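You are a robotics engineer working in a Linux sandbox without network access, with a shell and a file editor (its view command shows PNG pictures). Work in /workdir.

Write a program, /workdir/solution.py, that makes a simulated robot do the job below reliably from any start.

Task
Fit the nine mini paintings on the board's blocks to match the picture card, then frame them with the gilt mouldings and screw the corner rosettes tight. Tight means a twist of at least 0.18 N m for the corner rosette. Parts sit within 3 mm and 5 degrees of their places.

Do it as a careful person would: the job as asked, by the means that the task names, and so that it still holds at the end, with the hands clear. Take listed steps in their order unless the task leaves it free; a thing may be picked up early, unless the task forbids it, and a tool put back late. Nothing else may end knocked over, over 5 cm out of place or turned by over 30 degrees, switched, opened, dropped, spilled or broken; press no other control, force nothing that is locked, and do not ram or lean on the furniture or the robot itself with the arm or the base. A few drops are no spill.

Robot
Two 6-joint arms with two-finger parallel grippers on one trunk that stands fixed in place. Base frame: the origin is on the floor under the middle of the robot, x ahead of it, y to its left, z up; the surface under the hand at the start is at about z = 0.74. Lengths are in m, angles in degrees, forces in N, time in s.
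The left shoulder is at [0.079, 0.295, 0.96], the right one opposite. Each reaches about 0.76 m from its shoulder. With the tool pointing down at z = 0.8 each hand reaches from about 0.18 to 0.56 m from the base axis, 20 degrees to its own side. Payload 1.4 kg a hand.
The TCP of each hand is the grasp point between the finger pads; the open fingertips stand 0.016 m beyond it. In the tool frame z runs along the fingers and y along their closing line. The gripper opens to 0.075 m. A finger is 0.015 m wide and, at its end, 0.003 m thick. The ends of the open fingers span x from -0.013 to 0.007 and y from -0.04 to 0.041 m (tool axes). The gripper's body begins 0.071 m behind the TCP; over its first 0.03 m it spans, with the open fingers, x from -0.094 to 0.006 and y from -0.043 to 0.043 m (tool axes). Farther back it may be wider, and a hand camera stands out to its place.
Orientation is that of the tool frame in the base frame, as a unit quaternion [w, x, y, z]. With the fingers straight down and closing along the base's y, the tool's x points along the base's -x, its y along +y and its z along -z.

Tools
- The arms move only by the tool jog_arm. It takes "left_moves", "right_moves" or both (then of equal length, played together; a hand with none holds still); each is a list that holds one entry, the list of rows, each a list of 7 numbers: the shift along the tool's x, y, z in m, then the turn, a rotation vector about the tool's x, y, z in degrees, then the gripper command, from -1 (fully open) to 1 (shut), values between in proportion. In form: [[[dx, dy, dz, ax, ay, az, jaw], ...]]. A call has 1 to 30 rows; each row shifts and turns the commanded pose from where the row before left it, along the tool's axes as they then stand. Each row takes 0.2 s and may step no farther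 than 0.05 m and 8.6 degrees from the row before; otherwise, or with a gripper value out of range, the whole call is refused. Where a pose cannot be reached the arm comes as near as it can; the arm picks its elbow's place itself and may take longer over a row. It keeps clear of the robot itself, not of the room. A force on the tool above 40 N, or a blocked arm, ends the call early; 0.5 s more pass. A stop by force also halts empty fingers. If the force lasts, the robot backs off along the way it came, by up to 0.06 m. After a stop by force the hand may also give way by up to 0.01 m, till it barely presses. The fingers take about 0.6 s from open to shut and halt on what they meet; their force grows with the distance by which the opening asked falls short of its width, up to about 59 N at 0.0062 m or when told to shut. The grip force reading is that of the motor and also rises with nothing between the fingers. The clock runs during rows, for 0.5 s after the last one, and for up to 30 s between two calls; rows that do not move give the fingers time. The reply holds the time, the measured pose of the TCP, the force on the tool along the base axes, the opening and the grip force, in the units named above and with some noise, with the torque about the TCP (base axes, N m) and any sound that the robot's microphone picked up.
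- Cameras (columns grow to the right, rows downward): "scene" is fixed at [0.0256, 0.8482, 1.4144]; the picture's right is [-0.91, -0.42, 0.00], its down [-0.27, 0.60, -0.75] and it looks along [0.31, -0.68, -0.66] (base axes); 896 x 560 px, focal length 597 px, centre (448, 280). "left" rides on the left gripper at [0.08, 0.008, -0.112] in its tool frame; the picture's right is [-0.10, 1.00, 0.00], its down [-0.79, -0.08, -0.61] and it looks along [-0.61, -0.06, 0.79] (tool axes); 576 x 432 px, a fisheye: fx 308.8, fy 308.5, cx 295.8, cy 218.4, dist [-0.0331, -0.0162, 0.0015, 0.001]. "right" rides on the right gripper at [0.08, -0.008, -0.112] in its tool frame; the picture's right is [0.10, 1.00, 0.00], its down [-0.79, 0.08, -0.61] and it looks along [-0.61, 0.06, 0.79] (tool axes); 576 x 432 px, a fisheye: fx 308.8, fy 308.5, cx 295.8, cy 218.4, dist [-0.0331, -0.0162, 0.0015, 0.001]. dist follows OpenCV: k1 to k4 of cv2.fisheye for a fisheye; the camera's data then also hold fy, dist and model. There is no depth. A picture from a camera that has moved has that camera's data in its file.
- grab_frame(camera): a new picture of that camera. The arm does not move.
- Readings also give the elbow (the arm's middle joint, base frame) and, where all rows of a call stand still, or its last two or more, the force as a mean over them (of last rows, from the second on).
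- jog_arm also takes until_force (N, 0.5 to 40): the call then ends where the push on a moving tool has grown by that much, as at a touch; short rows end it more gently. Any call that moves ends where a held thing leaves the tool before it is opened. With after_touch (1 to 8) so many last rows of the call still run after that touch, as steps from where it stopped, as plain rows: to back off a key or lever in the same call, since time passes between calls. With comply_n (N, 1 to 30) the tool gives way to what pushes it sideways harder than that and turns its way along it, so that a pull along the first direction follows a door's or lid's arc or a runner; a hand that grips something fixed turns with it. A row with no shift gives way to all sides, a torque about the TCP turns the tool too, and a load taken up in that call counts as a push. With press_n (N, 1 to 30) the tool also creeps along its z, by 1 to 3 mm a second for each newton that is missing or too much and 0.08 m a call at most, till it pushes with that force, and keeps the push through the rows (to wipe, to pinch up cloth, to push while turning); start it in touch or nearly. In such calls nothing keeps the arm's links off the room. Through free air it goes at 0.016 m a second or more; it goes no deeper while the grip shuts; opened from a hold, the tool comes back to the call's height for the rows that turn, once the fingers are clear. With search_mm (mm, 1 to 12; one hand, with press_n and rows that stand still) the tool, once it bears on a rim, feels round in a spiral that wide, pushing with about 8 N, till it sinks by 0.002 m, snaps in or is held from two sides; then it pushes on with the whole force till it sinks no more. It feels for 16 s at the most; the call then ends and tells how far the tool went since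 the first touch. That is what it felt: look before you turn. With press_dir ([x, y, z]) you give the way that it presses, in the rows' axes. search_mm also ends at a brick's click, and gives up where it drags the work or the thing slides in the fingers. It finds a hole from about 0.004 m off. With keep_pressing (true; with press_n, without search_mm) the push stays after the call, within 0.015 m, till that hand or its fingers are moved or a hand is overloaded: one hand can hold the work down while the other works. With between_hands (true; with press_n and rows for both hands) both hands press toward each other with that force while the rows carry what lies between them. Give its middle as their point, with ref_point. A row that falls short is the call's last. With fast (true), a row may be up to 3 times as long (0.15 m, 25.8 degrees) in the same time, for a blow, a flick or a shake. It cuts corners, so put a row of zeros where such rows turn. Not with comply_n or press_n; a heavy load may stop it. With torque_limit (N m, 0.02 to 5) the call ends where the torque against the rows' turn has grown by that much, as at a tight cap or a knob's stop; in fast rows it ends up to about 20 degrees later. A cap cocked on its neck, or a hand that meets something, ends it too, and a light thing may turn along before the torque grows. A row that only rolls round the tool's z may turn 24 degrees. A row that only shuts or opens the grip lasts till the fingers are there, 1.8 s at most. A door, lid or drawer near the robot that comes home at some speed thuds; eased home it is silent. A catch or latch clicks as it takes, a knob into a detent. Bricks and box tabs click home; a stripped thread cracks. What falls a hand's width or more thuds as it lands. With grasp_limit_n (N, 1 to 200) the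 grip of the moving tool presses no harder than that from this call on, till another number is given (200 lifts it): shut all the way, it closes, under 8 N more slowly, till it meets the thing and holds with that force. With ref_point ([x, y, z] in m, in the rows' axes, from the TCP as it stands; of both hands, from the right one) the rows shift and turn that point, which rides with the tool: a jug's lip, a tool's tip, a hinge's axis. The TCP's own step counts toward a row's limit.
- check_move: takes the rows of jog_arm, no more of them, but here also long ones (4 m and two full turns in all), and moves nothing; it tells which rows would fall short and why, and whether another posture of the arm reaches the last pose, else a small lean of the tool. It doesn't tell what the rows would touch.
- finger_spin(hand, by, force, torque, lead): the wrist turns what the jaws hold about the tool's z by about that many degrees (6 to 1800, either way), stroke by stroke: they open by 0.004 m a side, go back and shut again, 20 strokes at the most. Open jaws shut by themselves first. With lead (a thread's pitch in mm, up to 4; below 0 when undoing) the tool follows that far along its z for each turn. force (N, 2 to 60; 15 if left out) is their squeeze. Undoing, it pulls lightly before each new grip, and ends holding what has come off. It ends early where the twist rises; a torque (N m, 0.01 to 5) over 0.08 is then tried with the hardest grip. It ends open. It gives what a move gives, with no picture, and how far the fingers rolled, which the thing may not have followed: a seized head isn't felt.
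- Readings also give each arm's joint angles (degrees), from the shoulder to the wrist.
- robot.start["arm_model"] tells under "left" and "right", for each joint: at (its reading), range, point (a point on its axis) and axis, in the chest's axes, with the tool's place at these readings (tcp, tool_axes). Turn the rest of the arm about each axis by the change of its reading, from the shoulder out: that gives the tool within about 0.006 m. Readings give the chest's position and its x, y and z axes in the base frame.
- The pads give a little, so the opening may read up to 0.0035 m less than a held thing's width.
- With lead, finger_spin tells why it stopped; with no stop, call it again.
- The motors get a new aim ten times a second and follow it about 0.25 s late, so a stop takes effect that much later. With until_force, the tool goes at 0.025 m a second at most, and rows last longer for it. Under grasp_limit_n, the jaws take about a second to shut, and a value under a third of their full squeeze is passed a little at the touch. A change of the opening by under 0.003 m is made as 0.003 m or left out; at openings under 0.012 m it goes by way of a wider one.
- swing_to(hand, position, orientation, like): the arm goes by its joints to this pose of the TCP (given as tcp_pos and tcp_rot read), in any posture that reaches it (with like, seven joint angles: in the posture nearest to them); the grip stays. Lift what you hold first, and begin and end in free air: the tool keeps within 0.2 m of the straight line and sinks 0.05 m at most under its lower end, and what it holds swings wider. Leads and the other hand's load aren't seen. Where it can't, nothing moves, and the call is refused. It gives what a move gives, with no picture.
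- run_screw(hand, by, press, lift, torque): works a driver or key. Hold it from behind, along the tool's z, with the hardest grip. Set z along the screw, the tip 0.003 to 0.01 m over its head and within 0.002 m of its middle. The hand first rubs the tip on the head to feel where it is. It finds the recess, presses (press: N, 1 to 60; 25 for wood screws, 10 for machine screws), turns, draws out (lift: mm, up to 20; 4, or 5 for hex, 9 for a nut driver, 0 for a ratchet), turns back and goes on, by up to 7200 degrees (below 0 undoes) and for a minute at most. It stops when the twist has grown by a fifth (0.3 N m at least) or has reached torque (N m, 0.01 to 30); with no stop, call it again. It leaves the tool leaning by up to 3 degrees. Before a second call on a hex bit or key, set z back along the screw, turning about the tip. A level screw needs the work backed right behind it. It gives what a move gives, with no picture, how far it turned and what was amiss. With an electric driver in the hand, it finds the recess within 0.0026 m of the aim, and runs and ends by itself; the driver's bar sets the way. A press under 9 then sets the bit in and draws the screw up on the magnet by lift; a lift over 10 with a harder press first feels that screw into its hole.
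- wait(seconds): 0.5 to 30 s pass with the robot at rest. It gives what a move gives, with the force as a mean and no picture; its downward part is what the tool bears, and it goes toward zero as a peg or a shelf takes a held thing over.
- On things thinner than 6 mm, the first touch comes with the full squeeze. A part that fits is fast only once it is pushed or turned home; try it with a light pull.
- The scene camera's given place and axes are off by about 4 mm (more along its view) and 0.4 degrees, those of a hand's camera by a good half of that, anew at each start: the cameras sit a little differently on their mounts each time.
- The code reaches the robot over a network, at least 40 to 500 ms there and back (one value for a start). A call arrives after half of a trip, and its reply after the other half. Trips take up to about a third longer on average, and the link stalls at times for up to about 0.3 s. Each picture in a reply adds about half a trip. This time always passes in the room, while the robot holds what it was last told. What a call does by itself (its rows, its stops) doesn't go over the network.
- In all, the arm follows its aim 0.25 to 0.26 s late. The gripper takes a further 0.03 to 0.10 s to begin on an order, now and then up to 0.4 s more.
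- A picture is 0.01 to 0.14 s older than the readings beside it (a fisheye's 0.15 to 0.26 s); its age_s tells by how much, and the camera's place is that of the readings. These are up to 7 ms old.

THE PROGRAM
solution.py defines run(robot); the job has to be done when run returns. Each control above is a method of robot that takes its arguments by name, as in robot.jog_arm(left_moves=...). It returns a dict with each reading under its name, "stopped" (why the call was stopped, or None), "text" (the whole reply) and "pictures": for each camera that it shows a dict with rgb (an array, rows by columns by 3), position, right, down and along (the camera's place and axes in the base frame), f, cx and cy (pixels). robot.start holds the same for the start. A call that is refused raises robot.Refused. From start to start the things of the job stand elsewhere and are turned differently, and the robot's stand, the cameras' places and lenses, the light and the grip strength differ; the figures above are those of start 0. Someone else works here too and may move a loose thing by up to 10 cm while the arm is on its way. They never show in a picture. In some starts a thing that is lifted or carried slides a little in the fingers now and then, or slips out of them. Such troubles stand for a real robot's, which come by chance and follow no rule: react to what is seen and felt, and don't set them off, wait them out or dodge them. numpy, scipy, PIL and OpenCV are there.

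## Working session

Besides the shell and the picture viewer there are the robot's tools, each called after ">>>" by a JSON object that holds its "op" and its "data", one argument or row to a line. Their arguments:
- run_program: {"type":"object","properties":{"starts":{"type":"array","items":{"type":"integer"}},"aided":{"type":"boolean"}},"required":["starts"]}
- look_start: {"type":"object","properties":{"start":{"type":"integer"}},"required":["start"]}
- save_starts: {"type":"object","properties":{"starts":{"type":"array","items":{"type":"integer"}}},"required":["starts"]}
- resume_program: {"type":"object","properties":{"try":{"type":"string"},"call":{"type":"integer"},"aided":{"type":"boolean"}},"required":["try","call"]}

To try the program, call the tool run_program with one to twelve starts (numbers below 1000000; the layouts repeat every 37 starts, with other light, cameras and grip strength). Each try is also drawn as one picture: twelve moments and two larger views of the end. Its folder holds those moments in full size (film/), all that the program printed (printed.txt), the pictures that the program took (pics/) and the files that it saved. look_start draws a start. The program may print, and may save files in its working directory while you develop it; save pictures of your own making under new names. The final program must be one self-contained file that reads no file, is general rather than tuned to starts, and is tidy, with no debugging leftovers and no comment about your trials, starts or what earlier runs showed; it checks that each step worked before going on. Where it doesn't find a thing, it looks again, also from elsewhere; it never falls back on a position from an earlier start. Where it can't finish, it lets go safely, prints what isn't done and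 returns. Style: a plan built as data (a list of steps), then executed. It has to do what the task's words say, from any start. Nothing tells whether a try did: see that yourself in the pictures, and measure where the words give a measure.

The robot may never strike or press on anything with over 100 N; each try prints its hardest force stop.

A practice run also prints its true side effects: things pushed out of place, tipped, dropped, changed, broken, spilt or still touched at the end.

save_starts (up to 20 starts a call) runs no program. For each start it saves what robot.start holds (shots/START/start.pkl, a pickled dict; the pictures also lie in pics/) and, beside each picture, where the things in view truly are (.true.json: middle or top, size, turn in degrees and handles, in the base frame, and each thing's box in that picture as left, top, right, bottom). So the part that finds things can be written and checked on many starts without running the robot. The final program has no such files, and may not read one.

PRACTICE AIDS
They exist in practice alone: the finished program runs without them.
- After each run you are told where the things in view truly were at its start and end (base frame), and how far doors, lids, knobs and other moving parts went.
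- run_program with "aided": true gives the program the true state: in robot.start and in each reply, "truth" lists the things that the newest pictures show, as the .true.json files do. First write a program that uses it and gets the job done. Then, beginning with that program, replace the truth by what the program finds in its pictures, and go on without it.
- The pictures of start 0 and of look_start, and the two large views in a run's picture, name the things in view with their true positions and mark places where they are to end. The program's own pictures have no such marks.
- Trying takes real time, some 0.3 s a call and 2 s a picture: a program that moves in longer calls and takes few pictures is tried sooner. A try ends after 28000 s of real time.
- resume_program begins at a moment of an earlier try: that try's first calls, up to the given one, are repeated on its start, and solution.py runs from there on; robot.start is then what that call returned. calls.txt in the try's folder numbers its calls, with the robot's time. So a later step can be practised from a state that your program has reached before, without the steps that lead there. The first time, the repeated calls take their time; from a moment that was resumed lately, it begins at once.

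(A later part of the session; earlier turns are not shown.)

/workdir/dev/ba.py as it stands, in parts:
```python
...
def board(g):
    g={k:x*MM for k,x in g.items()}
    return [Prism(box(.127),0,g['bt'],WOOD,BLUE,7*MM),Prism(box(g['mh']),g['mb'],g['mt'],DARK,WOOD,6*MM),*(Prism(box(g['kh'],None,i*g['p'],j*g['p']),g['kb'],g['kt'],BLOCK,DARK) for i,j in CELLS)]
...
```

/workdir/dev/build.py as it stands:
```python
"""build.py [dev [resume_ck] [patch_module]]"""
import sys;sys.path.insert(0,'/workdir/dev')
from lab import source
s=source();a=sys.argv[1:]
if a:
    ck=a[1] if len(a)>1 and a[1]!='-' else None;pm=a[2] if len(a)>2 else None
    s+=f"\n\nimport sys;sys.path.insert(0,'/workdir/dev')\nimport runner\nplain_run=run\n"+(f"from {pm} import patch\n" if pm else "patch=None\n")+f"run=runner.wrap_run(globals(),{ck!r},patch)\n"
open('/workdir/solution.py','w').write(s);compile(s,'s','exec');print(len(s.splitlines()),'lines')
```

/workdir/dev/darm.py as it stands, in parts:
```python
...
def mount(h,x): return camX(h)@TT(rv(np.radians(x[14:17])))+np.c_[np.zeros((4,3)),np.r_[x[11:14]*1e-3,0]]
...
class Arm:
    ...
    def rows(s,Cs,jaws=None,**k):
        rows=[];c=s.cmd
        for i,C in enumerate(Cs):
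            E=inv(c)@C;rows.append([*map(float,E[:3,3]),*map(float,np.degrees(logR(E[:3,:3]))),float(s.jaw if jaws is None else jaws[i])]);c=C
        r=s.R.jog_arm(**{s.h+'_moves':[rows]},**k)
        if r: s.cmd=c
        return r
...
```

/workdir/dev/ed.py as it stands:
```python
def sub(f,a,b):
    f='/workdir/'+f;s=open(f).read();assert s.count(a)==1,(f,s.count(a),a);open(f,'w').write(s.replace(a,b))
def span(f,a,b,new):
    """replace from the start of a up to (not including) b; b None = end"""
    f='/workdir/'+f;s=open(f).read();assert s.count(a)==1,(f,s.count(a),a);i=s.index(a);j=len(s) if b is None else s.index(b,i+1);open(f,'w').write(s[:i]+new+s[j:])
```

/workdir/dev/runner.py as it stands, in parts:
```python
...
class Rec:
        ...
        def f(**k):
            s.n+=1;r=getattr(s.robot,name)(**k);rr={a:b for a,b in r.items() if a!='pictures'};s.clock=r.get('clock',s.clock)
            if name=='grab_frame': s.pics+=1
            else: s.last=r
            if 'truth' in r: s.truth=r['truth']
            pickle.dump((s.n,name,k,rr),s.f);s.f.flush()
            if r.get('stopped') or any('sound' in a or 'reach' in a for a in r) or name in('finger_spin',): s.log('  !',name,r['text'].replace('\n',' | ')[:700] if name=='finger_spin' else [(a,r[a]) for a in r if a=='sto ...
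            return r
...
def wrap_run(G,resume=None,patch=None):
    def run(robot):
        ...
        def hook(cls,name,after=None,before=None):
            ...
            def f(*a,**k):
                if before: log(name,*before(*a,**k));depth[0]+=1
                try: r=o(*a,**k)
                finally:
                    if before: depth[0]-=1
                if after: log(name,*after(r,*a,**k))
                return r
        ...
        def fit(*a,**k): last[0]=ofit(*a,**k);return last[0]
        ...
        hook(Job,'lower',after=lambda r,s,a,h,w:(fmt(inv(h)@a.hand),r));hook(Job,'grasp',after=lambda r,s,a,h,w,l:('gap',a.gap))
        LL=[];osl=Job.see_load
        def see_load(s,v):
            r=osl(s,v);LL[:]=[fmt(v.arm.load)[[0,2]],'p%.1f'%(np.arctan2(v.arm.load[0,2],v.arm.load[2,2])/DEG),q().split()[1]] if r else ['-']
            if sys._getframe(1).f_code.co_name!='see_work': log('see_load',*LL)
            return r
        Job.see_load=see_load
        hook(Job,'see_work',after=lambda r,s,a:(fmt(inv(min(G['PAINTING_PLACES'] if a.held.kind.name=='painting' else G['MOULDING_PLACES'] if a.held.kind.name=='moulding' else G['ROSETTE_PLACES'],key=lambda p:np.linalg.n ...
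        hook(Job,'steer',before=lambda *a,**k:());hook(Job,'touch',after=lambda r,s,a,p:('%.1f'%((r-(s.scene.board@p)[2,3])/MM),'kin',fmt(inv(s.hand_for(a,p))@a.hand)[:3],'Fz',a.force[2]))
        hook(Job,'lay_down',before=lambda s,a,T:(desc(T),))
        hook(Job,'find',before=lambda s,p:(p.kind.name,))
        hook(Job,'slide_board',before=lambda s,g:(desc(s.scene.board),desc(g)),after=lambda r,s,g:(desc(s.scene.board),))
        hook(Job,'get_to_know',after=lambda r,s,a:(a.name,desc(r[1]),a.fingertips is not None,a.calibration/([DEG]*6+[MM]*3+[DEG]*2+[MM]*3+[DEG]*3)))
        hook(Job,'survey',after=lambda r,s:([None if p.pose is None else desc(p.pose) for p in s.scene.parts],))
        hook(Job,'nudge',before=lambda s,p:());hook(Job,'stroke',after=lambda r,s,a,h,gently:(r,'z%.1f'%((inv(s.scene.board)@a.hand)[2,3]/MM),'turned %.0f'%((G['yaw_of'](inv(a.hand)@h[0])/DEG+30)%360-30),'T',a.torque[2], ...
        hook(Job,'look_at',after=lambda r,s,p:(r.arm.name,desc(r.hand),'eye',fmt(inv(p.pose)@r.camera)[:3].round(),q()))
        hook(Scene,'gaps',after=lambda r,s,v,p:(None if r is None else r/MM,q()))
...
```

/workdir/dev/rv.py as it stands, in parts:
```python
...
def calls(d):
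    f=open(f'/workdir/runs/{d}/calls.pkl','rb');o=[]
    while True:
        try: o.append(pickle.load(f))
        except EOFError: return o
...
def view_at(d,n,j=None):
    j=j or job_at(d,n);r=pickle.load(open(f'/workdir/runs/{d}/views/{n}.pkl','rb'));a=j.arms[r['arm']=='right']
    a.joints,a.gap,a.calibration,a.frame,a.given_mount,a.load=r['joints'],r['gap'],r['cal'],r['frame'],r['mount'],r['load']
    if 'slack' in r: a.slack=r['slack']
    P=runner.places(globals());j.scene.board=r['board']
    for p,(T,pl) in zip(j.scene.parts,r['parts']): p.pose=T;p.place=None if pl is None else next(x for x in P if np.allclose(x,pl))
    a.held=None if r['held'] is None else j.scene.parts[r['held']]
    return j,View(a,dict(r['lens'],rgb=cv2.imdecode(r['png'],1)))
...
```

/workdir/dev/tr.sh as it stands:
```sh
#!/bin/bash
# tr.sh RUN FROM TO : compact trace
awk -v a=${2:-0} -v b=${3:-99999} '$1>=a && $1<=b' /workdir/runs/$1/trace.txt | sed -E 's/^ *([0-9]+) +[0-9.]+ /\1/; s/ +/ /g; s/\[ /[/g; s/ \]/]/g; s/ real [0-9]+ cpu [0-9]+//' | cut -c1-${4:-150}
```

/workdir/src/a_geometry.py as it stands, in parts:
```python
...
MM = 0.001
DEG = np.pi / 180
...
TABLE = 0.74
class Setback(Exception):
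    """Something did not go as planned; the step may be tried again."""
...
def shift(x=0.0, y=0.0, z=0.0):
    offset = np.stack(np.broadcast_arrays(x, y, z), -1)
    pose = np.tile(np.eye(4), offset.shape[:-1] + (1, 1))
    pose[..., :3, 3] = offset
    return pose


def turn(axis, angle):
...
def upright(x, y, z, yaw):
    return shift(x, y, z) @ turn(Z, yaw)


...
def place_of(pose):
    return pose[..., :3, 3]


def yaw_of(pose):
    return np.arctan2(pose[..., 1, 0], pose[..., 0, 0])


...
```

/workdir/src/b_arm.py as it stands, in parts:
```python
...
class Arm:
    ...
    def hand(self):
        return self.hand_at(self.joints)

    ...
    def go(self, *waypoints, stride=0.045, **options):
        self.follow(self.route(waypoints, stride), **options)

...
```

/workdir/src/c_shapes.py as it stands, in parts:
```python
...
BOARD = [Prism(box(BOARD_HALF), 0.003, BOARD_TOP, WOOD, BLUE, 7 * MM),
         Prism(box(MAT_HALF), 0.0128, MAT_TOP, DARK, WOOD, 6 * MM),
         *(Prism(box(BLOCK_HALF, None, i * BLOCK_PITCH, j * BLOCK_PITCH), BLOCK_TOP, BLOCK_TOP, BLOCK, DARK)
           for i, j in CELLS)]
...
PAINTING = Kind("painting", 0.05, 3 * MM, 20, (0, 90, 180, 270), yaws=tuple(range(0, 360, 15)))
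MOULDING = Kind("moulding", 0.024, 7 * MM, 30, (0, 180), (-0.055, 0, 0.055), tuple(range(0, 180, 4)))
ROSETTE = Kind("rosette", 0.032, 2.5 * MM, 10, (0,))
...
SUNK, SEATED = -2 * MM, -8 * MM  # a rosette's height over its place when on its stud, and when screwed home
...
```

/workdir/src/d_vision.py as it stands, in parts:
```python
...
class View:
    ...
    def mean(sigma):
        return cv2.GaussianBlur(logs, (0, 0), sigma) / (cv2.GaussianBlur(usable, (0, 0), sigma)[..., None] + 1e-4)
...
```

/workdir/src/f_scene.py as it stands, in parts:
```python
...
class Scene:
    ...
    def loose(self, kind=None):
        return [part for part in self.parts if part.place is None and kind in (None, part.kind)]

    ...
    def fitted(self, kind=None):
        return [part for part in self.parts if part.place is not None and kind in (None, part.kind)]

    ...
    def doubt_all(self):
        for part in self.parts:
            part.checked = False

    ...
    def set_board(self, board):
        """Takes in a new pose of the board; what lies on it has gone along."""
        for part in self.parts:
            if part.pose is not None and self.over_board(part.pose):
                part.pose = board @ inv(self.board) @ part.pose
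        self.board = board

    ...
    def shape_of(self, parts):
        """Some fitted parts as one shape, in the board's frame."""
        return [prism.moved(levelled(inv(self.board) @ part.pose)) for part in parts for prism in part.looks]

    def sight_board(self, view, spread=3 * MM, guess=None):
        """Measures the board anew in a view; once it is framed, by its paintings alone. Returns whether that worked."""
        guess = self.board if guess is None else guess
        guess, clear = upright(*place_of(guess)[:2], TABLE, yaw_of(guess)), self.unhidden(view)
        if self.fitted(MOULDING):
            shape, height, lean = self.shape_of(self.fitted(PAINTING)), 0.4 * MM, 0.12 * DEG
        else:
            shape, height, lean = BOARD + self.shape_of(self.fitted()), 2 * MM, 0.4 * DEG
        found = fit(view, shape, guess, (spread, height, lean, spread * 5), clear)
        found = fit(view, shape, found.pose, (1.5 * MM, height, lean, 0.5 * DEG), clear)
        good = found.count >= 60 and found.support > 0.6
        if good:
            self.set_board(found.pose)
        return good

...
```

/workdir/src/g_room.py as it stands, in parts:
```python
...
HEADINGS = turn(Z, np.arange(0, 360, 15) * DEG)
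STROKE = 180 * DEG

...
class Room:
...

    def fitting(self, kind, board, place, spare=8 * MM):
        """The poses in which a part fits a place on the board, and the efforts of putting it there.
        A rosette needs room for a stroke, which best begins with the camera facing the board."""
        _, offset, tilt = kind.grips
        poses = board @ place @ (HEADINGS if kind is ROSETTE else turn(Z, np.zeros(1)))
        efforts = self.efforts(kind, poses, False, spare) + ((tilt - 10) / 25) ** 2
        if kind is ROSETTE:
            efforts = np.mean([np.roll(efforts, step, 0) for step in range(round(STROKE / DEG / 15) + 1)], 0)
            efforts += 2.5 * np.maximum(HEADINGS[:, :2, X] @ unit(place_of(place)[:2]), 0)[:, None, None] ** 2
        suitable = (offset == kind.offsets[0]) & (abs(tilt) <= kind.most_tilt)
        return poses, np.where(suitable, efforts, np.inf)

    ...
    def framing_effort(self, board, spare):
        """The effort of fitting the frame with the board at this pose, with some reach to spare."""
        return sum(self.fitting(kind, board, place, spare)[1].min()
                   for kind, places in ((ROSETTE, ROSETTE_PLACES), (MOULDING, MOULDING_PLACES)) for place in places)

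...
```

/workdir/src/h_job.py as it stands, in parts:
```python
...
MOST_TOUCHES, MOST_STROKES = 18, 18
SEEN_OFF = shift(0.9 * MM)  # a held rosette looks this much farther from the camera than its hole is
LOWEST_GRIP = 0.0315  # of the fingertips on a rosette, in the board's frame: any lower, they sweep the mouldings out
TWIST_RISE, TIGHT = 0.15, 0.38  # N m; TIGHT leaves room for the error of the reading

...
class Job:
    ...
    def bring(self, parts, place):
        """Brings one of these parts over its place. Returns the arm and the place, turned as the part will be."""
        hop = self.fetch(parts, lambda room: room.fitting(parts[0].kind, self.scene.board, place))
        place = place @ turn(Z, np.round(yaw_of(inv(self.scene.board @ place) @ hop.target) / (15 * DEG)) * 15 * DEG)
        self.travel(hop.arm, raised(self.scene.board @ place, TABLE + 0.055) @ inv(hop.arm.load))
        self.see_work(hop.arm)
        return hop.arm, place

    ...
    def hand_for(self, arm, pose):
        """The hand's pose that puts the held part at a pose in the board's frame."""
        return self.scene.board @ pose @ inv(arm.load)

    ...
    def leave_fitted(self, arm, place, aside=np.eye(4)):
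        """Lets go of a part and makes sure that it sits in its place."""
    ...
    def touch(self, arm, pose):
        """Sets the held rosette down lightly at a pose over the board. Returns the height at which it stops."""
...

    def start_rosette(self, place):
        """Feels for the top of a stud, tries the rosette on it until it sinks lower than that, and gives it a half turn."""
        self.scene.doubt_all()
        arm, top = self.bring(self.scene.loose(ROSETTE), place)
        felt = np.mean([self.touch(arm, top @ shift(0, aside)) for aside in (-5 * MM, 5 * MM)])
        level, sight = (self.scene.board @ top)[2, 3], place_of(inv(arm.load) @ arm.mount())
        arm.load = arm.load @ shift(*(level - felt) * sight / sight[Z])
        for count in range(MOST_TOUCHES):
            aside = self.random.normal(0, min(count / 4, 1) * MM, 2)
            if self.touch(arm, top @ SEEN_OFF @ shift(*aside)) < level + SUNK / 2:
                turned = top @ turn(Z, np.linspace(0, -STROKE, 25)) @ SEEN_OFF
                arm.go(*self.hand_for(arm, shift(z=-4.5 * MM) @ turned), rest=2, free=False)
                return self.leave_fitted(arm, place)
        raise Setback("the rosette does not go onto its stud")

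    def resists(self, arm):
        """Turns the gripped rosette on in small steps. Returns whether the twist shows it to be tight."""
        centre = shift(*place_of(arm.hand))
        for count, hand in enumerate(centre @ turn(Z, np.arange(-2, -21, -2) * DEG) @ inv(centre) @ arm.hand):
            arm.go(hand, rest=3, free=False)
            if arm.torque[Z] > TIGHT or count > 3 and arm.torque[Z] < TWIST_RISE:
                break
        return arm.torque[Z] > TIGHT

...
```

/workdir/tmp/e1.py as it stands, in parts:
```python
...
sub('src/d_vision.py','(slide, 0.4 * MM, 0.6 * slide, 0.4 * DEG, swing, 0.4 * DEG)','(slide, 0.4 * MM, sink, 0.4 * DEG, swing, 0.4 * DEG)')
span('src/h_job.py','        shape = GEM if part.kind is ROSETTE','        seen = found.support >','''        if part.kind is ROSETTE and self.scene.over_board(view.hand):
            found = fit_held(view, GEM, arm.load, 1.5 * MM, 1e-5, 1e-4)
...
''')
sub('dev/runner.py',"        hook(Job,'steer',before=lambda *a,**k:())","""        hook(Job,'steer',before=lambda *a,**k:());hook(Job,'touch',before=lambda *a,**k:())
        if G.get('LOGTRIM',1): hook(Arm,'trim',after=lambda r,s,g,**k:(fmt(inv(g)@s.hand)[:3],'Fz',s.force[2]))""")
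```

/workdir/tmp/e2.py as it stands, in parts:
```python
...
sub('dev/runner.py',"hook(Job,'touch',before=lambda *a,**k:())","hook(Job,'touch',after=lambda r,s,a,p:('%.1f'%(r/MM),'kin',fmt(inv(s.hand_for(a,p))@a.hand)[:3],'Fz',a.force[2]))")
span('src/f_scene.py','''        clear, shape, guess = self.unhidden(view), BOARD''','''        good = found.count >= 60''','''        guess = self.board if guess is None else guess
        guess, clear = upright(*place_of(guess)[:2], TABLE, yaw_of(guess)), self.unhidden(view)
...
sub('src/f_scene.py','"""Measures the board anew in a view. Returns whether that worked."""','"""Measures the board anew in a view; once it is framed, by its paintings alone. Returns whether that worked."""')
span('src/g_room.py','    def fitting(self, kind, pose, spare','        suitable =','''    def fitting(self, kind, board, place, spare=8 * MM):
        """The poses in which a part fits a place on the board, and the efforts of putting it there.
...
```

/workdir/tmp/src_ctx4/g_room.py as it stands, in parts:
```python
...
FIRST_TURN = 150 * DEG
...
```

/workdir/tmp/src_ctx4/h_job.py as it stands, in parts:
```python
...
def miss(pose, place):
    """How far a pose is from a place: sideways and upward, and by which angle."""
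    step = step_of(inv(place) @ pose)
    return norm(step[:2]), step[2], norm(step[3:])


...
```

View /workdir/tmp/a.png

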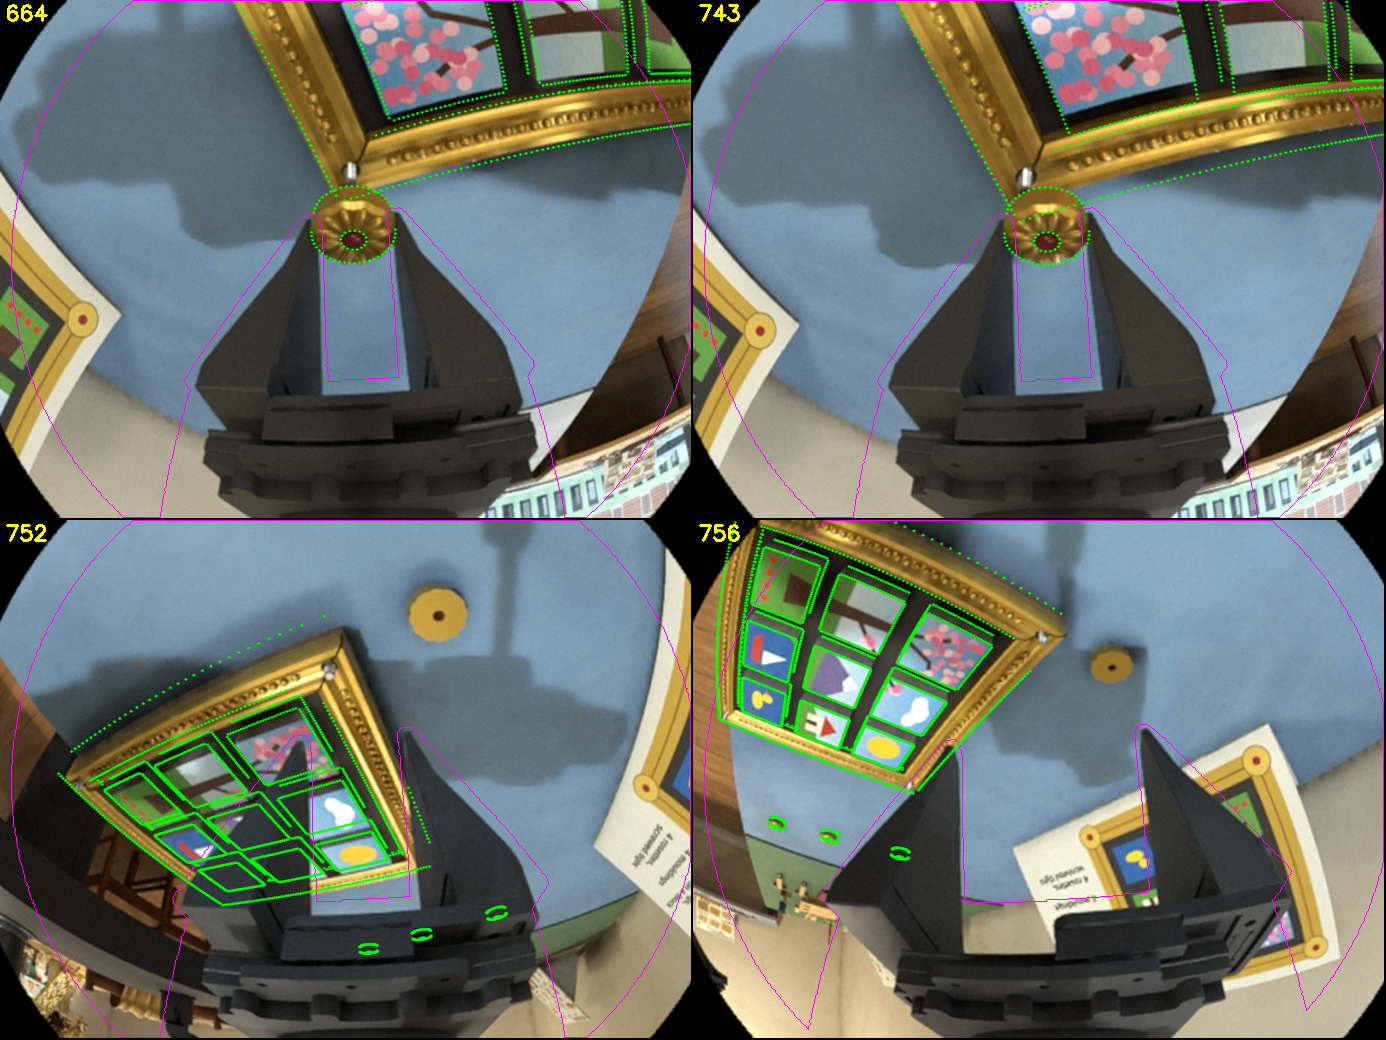

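```bash
cd /workdir/dev; cat > t33.py <<'EOF'
from rv import *
for d in sys.argv[1:]:
  prev={};out=[]
  for n,name,k,r in calls(d):
    if name=='jog_arm':
        a='right' if 'right_moves' in k else 'left';p=np.array(r[a+'_tcp_pos']);rows=np.array(k[a+'_moves'][0])
        if a in prev and p[2]<.81 and len(rows)<9 and r[a+'_gripper_width']<.035:
            dz=p[2]-prev[a][0][2];cmd=-rows[:,2].sum()
            if cmd>.005: out.append('%d r%.2f c%.0f dz%.1f F%.1f>%.1f'%(n,np.hypot(p[0]-.06,abs(p[1])*0+p[1]-(.3 if a=='left' else -.3)),cmd/MM,dz/MM,prev[a][1],r[a+'_wrist_force'][2]))
        prev[a]=(p,r[a+'_wrist_force'][2])
  print(d,' | '.join(out[:42]))
EOF
python t33.py 026_start9 027_start9 028_start9; grep -n "sits True" ../runs/026_start9/trace.txt | cut -c1-20
```

```text
026_start9 637 r0.52 c49 dz41.2 F0.3>-0.2 | 655 r0.40 c55 dz44.5 F2.3>-1.8 | 660 r0.51 c8 dz-7.8 F-1.0>-0.1 | 661 r0.51 c6 dz6.4 F-0.1>0.2 | 670 r0.51 c11 dz1.4 F2.1>-0.4 | 677 r0.51 c10 dz1.1 F-0.3>-5.1 | 693 r0.35 c53 dz46.6 F1.4>-0.9 | 698 r0.45 c9 dz-0.1 F0.8>-0.9 | 707 r0.45 c11 dz0.2 F-0.4>0.1 | 713 r0.46 c10 dz0.3 F0.2>-5.0 | 732 r0.43 c55 dz40.6 F4.1>0.4 | 737 r0.28 c6 dz0.2 F0.1>-0.3 | 741 r0.28 c6 dz2.1 F0.5>-0.5 | 758 r0.28 c17 dz3.1 F6.2>-0.9 | 786 r0.28 c21 dz6.4 F9.1>-1.4 | 791 r0.28 c6 dz2.9 F0.0>-0.4 | 812 r0.28 c18 dz2.2 F8.6>-1.4 | 830 r0.28 c19 dz6.1 F5.9>-1.7 | 858 r0.32 c54 dz42.8 F5.7>0.1 | 863 r0.49 c11 dz3.3 F-1.0>-0.7 | 894 r0.49 c22 dz1.2 F2.3>-2.5 | 896 r0.49 c5 dz0.1 F-0.8>0.4 | 905 r0.50 c10 dz1.1 F3.6>1.5 | 913 r0.50 c22 dz11.0 F1.1>-0.4 | 916 r0.49 c11 dz-0.8 F-0.5>-0.4 | 921 r0.49 c7 dz-2.5 F-0.4>0.1 | 936 r0.50 c12 dz2.3 F0.7>-4.7 | 943 r0.49 c10 dz-4.3 F-0.3>-1.7 | 951 r0.49 c8 dz-1.3 F0.6>0.3 | 965 r0.49 c23 dz1.5 F0.8>0.2 | 978 r0.48 c5 dz0.3 F2.6>2.0 | 1109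 r0.48 c50 dz39.1 F-0.7>-0.7 | 1114 r0.28 c6 dz0.8 F0.6>-1.1 | 1119 r0.28 c7 dz3.0 F0.1>-1.2 | 1135 r0.28 c20 dz7.7 F8.4>-1.2 | 1138 r0.28 c7 dz2.3 F0.4>-0.7 | 1156 r0.28 c18 dz6.7 F8.9>-1.6 | 1159 r0.28 c8 dz2.8 F-0.7>-1.3 | 1174 r0.28 c20 dz4.0 F11.2>-1.1 | 1192 r0.28 c19 dz4.1 F10.1>-0.5
027_start9 639 r0.52 c49 dz40.8 F2.8>-0.4 | 658 r0.40 c55 dz44.8 F-0.5>-0.5 | 671 r0.50 c24 dz8.8 F0.8>-0.3 | 676 r0.51 c10 dz1.2 F0.0>-1.1 | 700 r0.35 c54 dz43.6 F1.4>-0.6 | 730 r0.43 c58 dz43.9 F2.7>0.0 | 743 r0.28 c20 dz9.6 F5.1>-0.9 | 772 r0.43 c54 dz43.8 F-0.9>-0.8 | 785 r0.49 c25 dz4.5 F2.0>-1.5 | 791 r0.49 c12 dz3.6 F-0.7>-0.1 | 797 r0.49 c26 dz3.3 F5.6>-0.2 | 803 r0.49 c15 dz2.2 F-0.6>-0.2 | 830 r0.55 c41 dz39.0 F0.3>-0.8 | 832 r0.49 c32 dz2.9 F-0.8>-0.3 | 851 r0.49 c56 dz40.4 F0.9>-0.6 | 889 r0.50 c47 dz45.0 F-1.1>0.1 | 919 r0.45 c50 dz42.3 F-1.1>-0.6 | 949 r0.46 c57 dz43.1 F1.6>-0.6 | 981 r0.50 c57 dz40.4 F1.4>-0.2 | 1017 r0.48 c59 dz45.0 F3.0>-0.1 | 1046 r0.46 c57 dz39.9 F4.7>-0.3
028_start9 639 r0.35 c54 dz47.2 F0.3>-0.6 | 651 r0.49 c22 dz4.3 F4.0>-1.3 | 657 r0.50 c12 dz11.1 F1.8>-0.5 | 661 r0.49 c9 dz0.5 F0.3>-0.8 | 664 r0.49 c22 dz1.4 F1.7>-3.8 | 666 r0.50 c8 dz13.0 F-3.8>-0.5 | 670 r0.49 c22 dz5.9 F0.2>-0.2 | 675 r0.49 c14 dz7.3 F-0.4>-0.3 | 681 r0.50 c13 dz9.9 F3.6>-0.3 | 684 r0.49 c7 dz-4.9 F-0.3>-0.8 | 688 r0.49 c14 dz1.2 F1.9>-0.2 | 690 r0.49 c16 dz9.4 F-0.2>-1.4 | 694 r0.49 c13 dz7.4 F0.8>-0.3 | 700 r0.49 c25 dz7.2 F3.3>-1.2 | 705 r0.49 c13 dz8.1 F2.1>0.1 | 709 r0.49 c14 dz4.2 F2.0>0.0 | 714 r0.50 c24 dz8.1 F2.1>-1.4 | 721 r0.49 c16 dz2.5 F1.0>-0.4 | 723 r0.49 c13 dz9.3 F-0.4>-1.6 | 726 r0.49 c20 dz10.2 F0.4>-0.8 | 761 r0.49 c57 dz44.7 F1.7>-0.3 | 770 r0.28 c16 dz6.2 F6.6>-0.3 | 775 r0.29 c11 dz7.1 F6.1>-0.1 | 780 r0.29 c19 dz7.3 F5.2>-1.5 | 784 r0.28 c15 dz4.9 F5.4>-0.9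 | 790 r0.29 c18 dz8.8 F7.7>-0.4 | 793 r0.29 c6 dz2.4 F-0.1>-0.9 | 796 r0.28 c17 dz6.5 F6.1>-0.8 | 801 r0.28 c12 dz4.3 F8.3>-0.4 | 806 r0.29 c20 dz7.8 F4.7>-0.8 | 812 r0.28 c16 dz7.6 F5.6>-1.0 | 818 r0.28 c17 dz5.5 F4.9>-0.9 | 822 r0.29 c19 dz6.8 F7.1>-1.1 | 828 r0.28 c18 dz5.4 F5.1>-0.5 | 833 r0.28 c18 dz6.0 F7.1>-1.5 | 839 r0.28 c17 dz7.5 F6.9>-0.6
26: 682  890.6  sits
40: 718  941.3  sits
```

```bash
cd /workdir/dev; cat > t34.py <<'EOF'
from rv import *
for d in sys.argv[1:]:
  prev={};out={'left':[],'right':[]}
  for n,name,k,r in calls(d):
    if name=='jog_arm':
        a='right' if 'right_moves' in k else 'left';p=np.array(r[a+'_tcp_pos'])
        if a in prev and p[2]<.83 and p[2]-prev[a][2]>.002: out[a].append(r[a+'_wrist_force'][2])
        prev[a]=p
  print(d,[(a,len(o),np.percentile(o,[0,5,50,95]).round(1)) for a,o in out.items() if o])
EOF
python t34.py 019_start6 019_start20 019_start27 019_start9; ls ../runs | tr '\n' ' '
```

```text
019_start6 [('left', 54, array([-1.5, -1.3, -0.4,  0.7])), ('right', 7, array([-1.6, -1.4, -0.2,  0.2]))]
019_start20 [('left', 48, array([-1.6, -1.2, -0.4,  0.6])), ('right', 26, array([-1.8, -1.4, -0.4,  0.5]))]
019_start27 [('left', 63, array([-1.7, -1.1, -0.4,  0.4])), ('right', 14, array([-2.1, -1.6, -0.6, -0.3]))]
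019_start9 [('left', 57, array([-1.3, -1.1, -0.2,  0.5])), ('right', 7, array([-1.7, -1.6, -0.6,  0.2]))]
003_start5 004_start0 005_start0 006_start0 007_start0 008_start0 009_start0 010_start0 011_start0 012_start1 012_start20 012_start27 013_start1 014_start1 015_start12 015_start22 015_start23 015_start32 016_start1 016_start22 016_start26 016_start29 017_start26 018_start2 018_start27 019_start20 019_start27 019_start6 019_start9 020_start9 021_start9 022_start9 023_start9 024_start9 025_start9 026_start9 027_start9 028_start9 029_start9 
```

```bash
cd /workdir; cat > tmp/e4.py <<'EOF'
import sys; sys.path.insert(0,'/workdir/dev')
from ed import *
span('src/f_scene.py','''        if self.fitted(MOULDING):
            shape, height''','''        good = found.count >= 60''','''        shape, height, lean = BOARD + self.shape_of(self.fitted()), 2 * MM, 0.4 * DEG
        firm = shape
        if self.fitted(MOULDING):
            firm, height, lean = self.shape_of(self.fitted(PAINTING)), 0.4 * MM, 0.12 * DEG
        found = fit(view, shape, guess, (spread, height, lean, spread * 5), clear)
        found = fit(view, firm, found.pose, (1.2 * MM, height, lean, 0.4 * DEG), clear)
''')
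sub('src/f_scene.py','"""Measures the board anew in a view; once it is framed, by its paintings alone. Returns whether that worked."""','"""Measures the board anew in a view; loose mouldings guide the fit only roughly. Returns whether that worked."""')
sub('src/g_room.py','STROKE = 180 * DEG','FIRST_TURN, STROKE = 90 * DEG, 180 * DEG')
sub('src/g_room.py','def fitting(self, kind, board, place, spare=8 * MM):','def fitting(self, kind, board, place, stroke=STROKE, spare=8 * MM):')
sub('src/g_room.py','range(round(STROKE / DEG / 15) + 1)','range(round(stroke / DEG / 15) + 1)')
sub('src/g_room.py','self.fitting(kind, board, place, spare)','self.fitting(kind, board, place, spare=spare)')
sub('src/h_job.py','room.fitting(parts[0].kind, self.scene.board, place)','room.fitting(parts[0].kind, self.scene.board, place, FIRST_TURN)')
span('src/h_job.py','    def start_rosette(self, place):','    def resists(self, arm):','''    def is_fast(self, arm):
        """Pulls lightly at the held rosette. Returns whether its thread holds it."""
        start = arm.hand
        for rise in np.arange(2, 11, 2) * MM:
            arm.go(shift(z=rise) @ start, rest=2, free=False)
            if arm.force[Z] < -LIGHT_PULL or miss(arm.hand, start)[1] > 3 * MM:
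                break
        return arm.force[Z] < -LIGHT_PULL

    def start_rosette(self, place):
        """Feels for the top of a stud, tries the rosette on it until it sinks lower than that, and turns it onto the thread."""
        self.scene.doubt_all()
        arm, top = self.bring(self.scene.loose(ROSETTE), place)
        felt = np.mean([self.touch(arm, top @ shift(0, aside)) for aside in (-5 * MM, 5 * MM)])
        level, sight = (self.scene.board @ top)[2, 3], place_of(inv(arm.load) @ arm.mount())
        arm.load = arm.load @ shift(*(level - felt) * sight / sight[Z])
        for count in range(MOST_TOUCHES):
            aside = self.random.normal(0, min(count / 4, 1) * MM, 2)
            if self.touch(arm, top @ SEEN_OFF @ shift(*aside)) < level + 0.45 * SUNK:
                turned = top @ turn(Z, np.linspace(0, -FIRST_TURN, 13)) @ SEEN_OFF
                arm.go(*self.hand_for(arm, shift(z=-4.5 * MM) @ turned), rest=2, free=False)
                if self.is_fast(arm):
                    return self.leave_fitted(arm, place)
        raise Setback("the rosette does not go onto its stud")

''')
sub('src/h_job.py','TWIST_RISE, TIGHT =','LIGHT_PULL = 3  # N\nTWIST_RISE, TIGHT =')
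sub('dev/runner.py',"hook(Job,'touch',","hook(Job,'is_fast',after=lambda r,s,a:(r,'Fz',a.force[2],'z%.1f'%((inv(s.scene.board)@a.hand@a.load)[2,3]/MM-33.5)));hook(Job,'touch',")
EOF
python tmp/e4.py; cat > dev/t35.py <<'EOF'
from rv import *
import os
rng=np.random.default_rng(0)
for d in sys.argv[1:]:
    T={n:r['truth'] for n,name,k,r in calls(d) if name=='grab_frame' and 'truth' in r}
    ns=sorted(int(f[:-4]) for f in os.listdir(f'/workdir/runs/{d}/views'));E=[];bad=[]
    for n in ns[::2]:
        j,v=view_at(d,n);S=j.scene
        b=[t for t in T.get(n,[]) if 'board' in t['name']] if isinstance(T.get(n),list) else []
        if not b or not S.fitted(MOULDING) or norm((v.hand-S.board)[:2,3])>.2: continue
        c=np.array(b[0].get('middle',b[0].get('top')))[:2]+(-.0105,0)
        for i in range(2):
            g=upright(*(c+rng.normal(0,2.5*MM,2)),TABLE,yaw_of(S.board));S.set_board(g)
            ok=S.sight_board(v);e=(place_of(S.board)[:2]-c)/MM
            if not ok or norm(e)>4: bad.append((n,ok,e.round(1).tolist()))
            else: E.append(e)
    print(d,len(E),np.mean(E,0).round(1),np.std(E,0).round(1),bad)
EOF
cd dev; time python t35.py 029_start9 027_start9 028_start9
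```

```text
Traceback (most recent call last):
  File "/workdir/dev/t35.py", line 11, in <module>
    c=np.array(b[0].get('middle',b[0].get('top')))[:2]+(-.0105,0)
      ~~~~~~~~~~~~~~~~~~~~~~~~~~~~~~~~~~~~~~~~~~~~^^^^
IndexError: too many indices for array: array is 0-dimensional, but 1 were indexed

real	0m0.571s
user	0m0.665s
sys	0m0.075s
```

```bash
cd /workdir/dev; cat tm.py; python - <<'EOF'
from rv import *
print([r['truth'][0] for n,name,k,r in calls('029_start9') if name=='grab_frame'][0])
EOF
```

```text
"""tm.py RUN [from]: true offsets of mouldings / rosettes in the board frame whenever they change"""
from rv import *
last={}
def rel(th):
    b=[t for t in th if 'board' in t['name']]
    if not b: return None,{}
    b=b[0];B=upright(*b['centre'][:2],TABLE,wrap(b['yaw']*DEG,QUARTER));o={}
    for t in th:
        if 'board' in t['name'] or 'paint' in t['name']: continue
        T=inv(B)@upright(*t['centre'],t['yaw']*DEG)
        if 'mould' in t['name']:
            k=min(range(4),key=lambda k:norm((MOULDING_PLACES[k]-T)[:2,3]));E=inv(MOULDING_PLACES[k])@T
            if norm(E[:2,3])<.02 and E[2,3]<.015: o['M%d'%k]=(round(E[0,3]/MM),round(E[1,3]/MM),round(wrap(yaw_of(E),np.pi)/DEG),round(t['centre'][2]/MM)-759)
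        else:
            k=min(range(4),key=lambda k:norm((ROSETTE_PLACES[k]-T)[:2,3]));E=inv(ROSETTE_PLACES[k])@T
            if norm(E[:2,3])<.02: o['R%d'%k]=(round(E[0,3]/MM),round(E[1,3]/MM),round(t['centre'][2]/MM)-740,round(t['yaw']),t['tilt'])
    return b,o
if __name__=='__main__':
  for n,name,k,r in calls(sys.argv[1]):
    if name=='grab_frame' and 'truth' in r and n>=int((sys.argv+[0])[2]):
        b,o=rel(r['truth']);ch={k:v for k,v in o.items() if k not in last or max(abs(np.subtract(v,last[k])))>1}
        if ch: print(n,b['centre'][:2],b['yaw'],ch)
        last.update(ch)
{'name': 'mounting board', 'centre': [0.407, -0.02, 0.757], 'size': [0.254, 0.254, 0.034], 'yaw': -89.0, 'tilt': 0, 'foot_top_z': [0.74, 0.773]}
```

```bash
cd /workdir/dev; sed -i "s/b\[0\].get('middle',b\[0\].get('top'))/b[0]['centre']/" t35.py; time python t35.py 029_start9 027_start9 028_start9
```

```text
029_start9 62 [-0.1 -0.2] [1.2 0.8] [(870, False, [-1.1, -1.8]), (870, False, [0.6, 2.6]), (888, False, [1.3, 2.5]), (888, False, [-0.4, -2.7]), (982, False, [-1.4, -2.6]), (982, False, [-2.6, 0.7]), (1000, False, [3.5, 2.9]), (1000, False, [-5.9, 3.1])]
027_start9 38 [-0.7  0.8] [1.4 1.6] [(710, np.True_, [-7.8, 1.8]), (910, False, [-1.7, -1.5]), (910, False, [-4.0, 1.8]), (920, False, [2.0, -1.2]), (920, False, [0.4, -3.2]), (992, np.True_, [-7.0, 1.0])]
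028_start9 65 [-0.4 -0.6] [1.1 0.9] [(727, np.False_, [-7.3, 0.3])]
real	0m50.450s
user	1m33.067s
sys	0m0.749s
```

```bash
cd /workdir; python dev/build.py dev /workdir/runs/022_start9/ck/625.pkl
```

```text
1875 lines
```

>>> {"op": "resume_program", "data": {
  "try": "runs/022_start9",
  "call": 625,
  "aided": true
}}

```text
start 9: the program ran to its end; ended at 2609 s after 998 calls; force stops 0; side effects: none; picture: runs/030_start9/film.png
truly, at the start (base frame, m): mounting board middle [0.449, -0.011, 0.757], turned -91.0 degrees; mini painting middle [0.576, 0.299, 0.746], turned -34.0 degrees; mini painting middle [0.382, 0.293, 0.746], turned 3.0 degrees; mini painting middle [0.438, 0.479, 0.746], turned -87.0 degrees; mini painting middle [0.661, 0.288, 0.746], turned 3.0 degrees; mini painting middle [0.481, 0.346, 0.746], turned -46.0 degrees; mini painting middle [0.647, 0.014, 0.746], turned 53.0 degrees; mini painting middle [0.65, 0.412, 0.746], turned 102.0 degrees; mini painting middle [0.527, 0.186, 0.746], turned 73.0 degrees; mini painting middle [0.614, 0.179, 0.746], turned -19.0 degrees; gilt moulding middle [0.503, -0.201, 0.747], turned 0.0 degrees; gilt moulding middle [0.468, -0.254, 0.747], turned 178.0 degrees; gilt moulding middle [0.515, -0.308, 0.747], turned 177.0 degrees; gilt moulding middle [0.469, -0.362, 0.747], turned 1.0 degrees; corner rosette middle [0.365, -0.459, 0.746], turned -125.0 degrees; corner rosette middle [0.469, -0.43, 0.746], turned 6.0 degrees
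truly, at the end (base frame, m): mounting board middle [0.516, 0.029, 0.757], turned -74.0 degrees; mini painting middle [0.561, 0.11, 0.762], turned -74.0 degrees; mini painting middle [0.579, 0.047, 0.762], turned -74.0 degrees; mini painting middle [0.597, -0.016, 0.762], turned -74.0 degrees; mini painting middle [0.497, 0.092, 0.762], turned -74.0 degrees; mini painting middle [0.516, 0.029, 0.762], turned -72.0 degrees; mini painting middle [0.533, -0.035, 0.762], turned -75.0 degrees; mini painting middle [0.434, 0.074, 0.762], turned -74.0 degrees; mini painting middle [0.452, 0.011, 0.762], turned -74.0 degrees; mini painting middle [0.469, -0.052, 0.762], turned -74.0 degrees; gilt moulding middle [0.547, -0.082, 0.759], turned 16.0 degrees; gilt moulding middle [0.406, -0.003, 0.759], turned -74.0 degrees; gilt moulding middle [0.485, 0.139, 0.759], turned -164.0 degrees; gilt moulding middle [0.627, 0.059, 0.759], turned 105.0 degrees; corner rosette middle [0.374, 0.108, 0.772], turned -73.0 degrees; corner rosette middle [0.436, -0.113, 0.772], turned 40.0 degrees
check moulding 1: the moulding does not sit in its place
check moulding 1: the moulding does not sit in its place
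check moulding 1: the moulding does not sit in its place
Done.
```

```bash
cd /workdir; dev/tr.sh 030_start9 625 2000 120 | grep "=====\|touch\|is_fast\|SETBACK\|gaps\|nudge\|take\|slide" | awk '{printf "%s | ", $0} /=====/{printf "\n"}' | sed 's/ kin \[[^]]*\]//g' | cut -c1-900; python dev/tm.py 030_start9 | grep "M[0-9]" | sed "s/'R[0-9]': ([^)]*)//g" | tail -30
```

```text
625 ===== start rosette 1 | 
625 take right rosette 12 from (0.550 -0.463 0.742 h-0 t30) to (0.411 0.148 0.743 h61 t30) stage e3.1 | 650 take left rosette 12 from (0.411 0.148 0.744 h62 t10) to (0.508 0.098 0.777 h-44 t10) final e0.0 | 667 touch 0.2 Fz 3.4 | 671 touch 0.4 Fz 4.2 | 676 touch -1.2 Fz 0.4 | 681 touch -2.1 Fz 0.3 | 684 is_fast True Fz -4.0 z-1.7 | 689 ===== start rosette 2 | 
689 take right rosette 10 from (0.360 -0.460 0.742 h0 t10) to (0.281 0.092 0.776 h47 t10) final e0.0 | 709 touch -0.2 Fz 3.8 | 714 touch -1.6 Fz 0.9 | 719 touch -1.3 Fz 3.5 | 722 is_fast True Fz -3.6 z-2.5 | 727 ===== start rosette 3 | 
727 take right rosette 16 from (0.465 -0.429 0.742 h0 t10) to (0.282 -0.137 0.777 h16 t10) final e0.0 | 745 touch -0.3 Fz 4.9 | 748 touch 0.0 Fz 5.1 | 753 touch -1.6 Fz 4.2 | 755 is_fast True Fz -4.7 z-2.4 | 760 ===== start rosette 4 | 
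760 take right rosette 14 from (0.598 -0.407 0.742 h0 t30) to (0.521 -0.414 0.743 h-70 t30) stage e2.0 | 779 take right rosette 14 from (0.521 -0.413 0.745 h-70 t10) to (0.513 -0.132 0.775 h61 t10) final e0.0 | 797 touch -0.2 Fz 2.9 | 801 touch -1.4 Fz 2.6 | 806 touch -1.6 Fz 1.1 | 809 is_fast True Fz -3.6 z-1.5 | 815 ===== check moulding 1 | 
818 gaps [1.3 -1.2] n67 s1.00 | 818 ===== check moulding 2 | 
821 gaps [3.7 -0.1] n66 s1.00 | 821 nudge | 828 gaps [1.7 -0.] n66 s1.00 | 828 nudge | 835 gaps [-0.1 -0.2] n66 s1.00 | 835 ===== check moulding 3 | 
838 gaps [5.7 -0.6] n67 s1.00 | 838 nudge | 845 gaps [3.2 -1.3] n67 s1.00 | 845 nudge | 852 gaps [2.3 -1.4] n67 s1.00 | 852 nudge | 859 gaps [-0.1 -1.5] n67 s1.00 | 859 ===== check moulding 4 | 
861 gaps [2.7 3.1] n66 s1.00 | 861 nudge | 869 gaps [-1.1 -0.5] n66 s0.99 | 869 ===== tighten rosette 1 | 
985 ===== check moulding 1 | 
988 gaps [2.4 -1.9] n68 s1.00 | 988 nudge | 997 gaps [2.6 -1.9] n68 s1.00 | 997 nudge | 1006 gaps [2.4 -1.9] n68 s1.00 | 1006 nudge | 1015 gaps [2.3 -1.8] n67 s1.00 | 1015 nudge | 1021 SETBACK Setback('the moulding does not sit in its place') | 1021 ===== recover | 
1027 ===== check moulding 2 | 
1029 gaps [0.1 0.] n66 s1.00 | 1029 ===== check moulding 3 | 
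1032 gaps [-0.4 -0.6] n67 s1.00 | 1032 ===== check moulding 4 | 
1035 gaps [-1. -0.3] n67 s1.00 | 1035 ===== check moulding 1 | 
1038 gaps [1.5 -1.4] n67 s1.00 | 1038 nudge | 1047 gaps [2.5 -1.9] n68 s1.00 | 1047 nudge | 1057 gaps [1.5 -1.5] n67 s1.00 | 1057 ===== tighten rosette 2 | 
1164 ===== check moulding 2 | 
1166 gaps [0.3 -0.1] n67 s1.00 | 1166 ===== check moulding 3 | 
1169 gaps [-0.3 -0.6] n67 s1.00 | 1169 ===== check moulding 4 | 
1172 gaps [-1. -0.2] n68 s1.00 | 1172 ===== check moulding 1 | 
1176 gaps [1.3 -1.] n68 s1.00 | 1176 nudge | 1185 gaps [1.2 -1.1] n67 s1.00 | 1185 ===== tighten rosette 3 | 
1301 ===== check moulding 2 | 
1303 gaps [-0. 0.] n67 s1.00 | 1303 ===== check moulding 3 | 
1306 gaps [-0.2 -0.2] n66 s1.00 | 1306 ===== check moulding 4 | 
1309 gaps [-1.1 -0.3] n67 s1.00 | 1309 ===== check moulding 1 | 
1312 gaps [1.8 -1.5] n67 s1.00 | 1312 nudge | 1322 gaps [1.4 -1.3] n67 s1.00 | 1322 ===== tighten rosette 4 | 
1451 ===== check moulding 2 | 
1454 gaps [0.1 0.] n67 s1.00 | 1454 ===== check moulding 3 | 
1457 gaps [-0.1 -0.2] n66 s1.00 | 1457 ===== check moulding 4 | 
1460 gaps [-0.9 0.1] n67 s1.00 | 1460 ===== check moulding 1 | 
1463 gaps [2.6 -1.9] n67 s1.00 | 1463 nudge | 1472 gaps [1.5 -1.9] n67 s1.00 | 1472 ===== slide the board back | 
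1472 slide_board (0.399 -0.019 0.740 h-0 t-0) (0.500 0.030 0.740 h17 t0) | 1494 slide_board (0.505 0.030 0.741 h16 t-0) | 1494 ===== check moulding 2 | 
1496 gaps [0.2 -0.2] n66 s1.00 | 1496 ===== check moulding 3 | 
1500 gaps [-0.2 0.3] n65 s0.98 | 1500 ===== check moulding 4 | 
1503 gaps [-0.9 -0.4] n67 s1.00 | 1503 ===== check moulding 1 | 
1506 gaps [1.4 -1.1] n67 s1.00 | 1506 nudge | 1515 gaps [1.8 -1.1] n64 s1.00 | 1515 nudge | 1523 gaps [2.2 -0.8] n67 s1.00 | 1523 nudge | 1531 gaps [2.5 -0.4] n67 s1.00 | 1531 nudge | 1537 SETBACK Setback('the moulding does not sit in its place') | 1537 ===== recover | 
1543 ===== check moulding 1 | 
1545 gaps [2. -1.2] n66 s1.00 | 1545 nudge | 1553 gaps [1.9 -1.] n66 s1.00 | 1553 nudge | 1561 gaps [1.9 -1.] n64 s1.00 | 1561 nudge | 1570 gaps [2.8 -0.1] n68 s1.00 | 1570 nudge | 1576 SETBACK Setback('the moulding does not sit in its place') | 1576 ===== recover | 
1582 ===== check moulding 1 | 
1586 gaps [0.6 -1.9] n64 s1.00 | 1586 ===== check painting 1 | 
1589 ===== check painting 2 | 
1592 ===== check painting 3 | 
1595 ===== check painting 4 | 
1599 ===== check painting 5 | 
1601 ===== check painting 6 | 
1604 ===== check painting 7 | 
1606 ===== check painting 8 | 
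1608 ===== check painting 9 | 
1611 ===== check rosette 1 | 
1614 ===== check rosette 2 | 
1616 ===== check rosette 3 | 
1619 ===== check rosette 4 | 
1622 ===== clear the hands | 
1622 ===== clear the hands | 
628 [0.407, -0.02] -89.0 {'M2': (0, 0, 0, 0), 'M3': (-1, 0, 0, 2), 'M1': (2, 1, -1, 0), 'M0': (1, 0, 0, 0)}
689 [0.407, -0.02] -89.0 {'M2': (0, 3, -2, 0), 'M3': (-1, 3, 0, 0), 'M1': (0, 1, -1, 0)}
845 [0.407, -0.022] -89.0 {'M2': (1, 1, -1, 0)}
869 [0.407, -0.022] -89.0 {'M3': (0, 0, 0, 0)}
946 [0.406, -0.021] -89.0 {'M2': (-1, 1, 0, 0), 'M1': (1, -1, 0, 0)}
1089 [0.408, -0.02] -89.0 {'M2': (1, 1, -1, 0), }
1097 [0.408, -0.02] -90.0 {'M2': (-1, 0, 0, 0), , }
1128 [0.409, -0.018] -90.0 {'M2': (1, 1, -1, 0), }
1236 [0.41, -0.018] -90.0 {'M0': (3, 1, -1, 0), }
1245 [0.41, -0.018] -91.0 {'M2': (-1, 1, 0, 0), 'M3': (-2, 0, 1, 0), 'M1': (-1, -1, 1, 0), 'M0': (1, 0, 0, 0), , }
1303 [0.41, -0.018] -90.0 {'M2': (1, 1, -1, 0), 'M3': (0, 0, 0, 0), 'M1': (1, -1, 0, 0), 'M0': (3, 1, -1, 0), , }
1340 [0.409, -0.019] -91.0 {'M2': (-1, 0, 0, 0), 'M0': (0, 1, 0, 0), , }
1348 [0.41, -0.019] -91.0 {'M1': (-1, 0, 0, 0)}
1454 [0.408, -0.019] -91.0 {'M1': (1, -1, 0, 0), 'M0': (2, 1, -1, 0)}
1494 [0.516, 0.029] -74.0 {'M2': (1, 1, 0, 0), , }
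```

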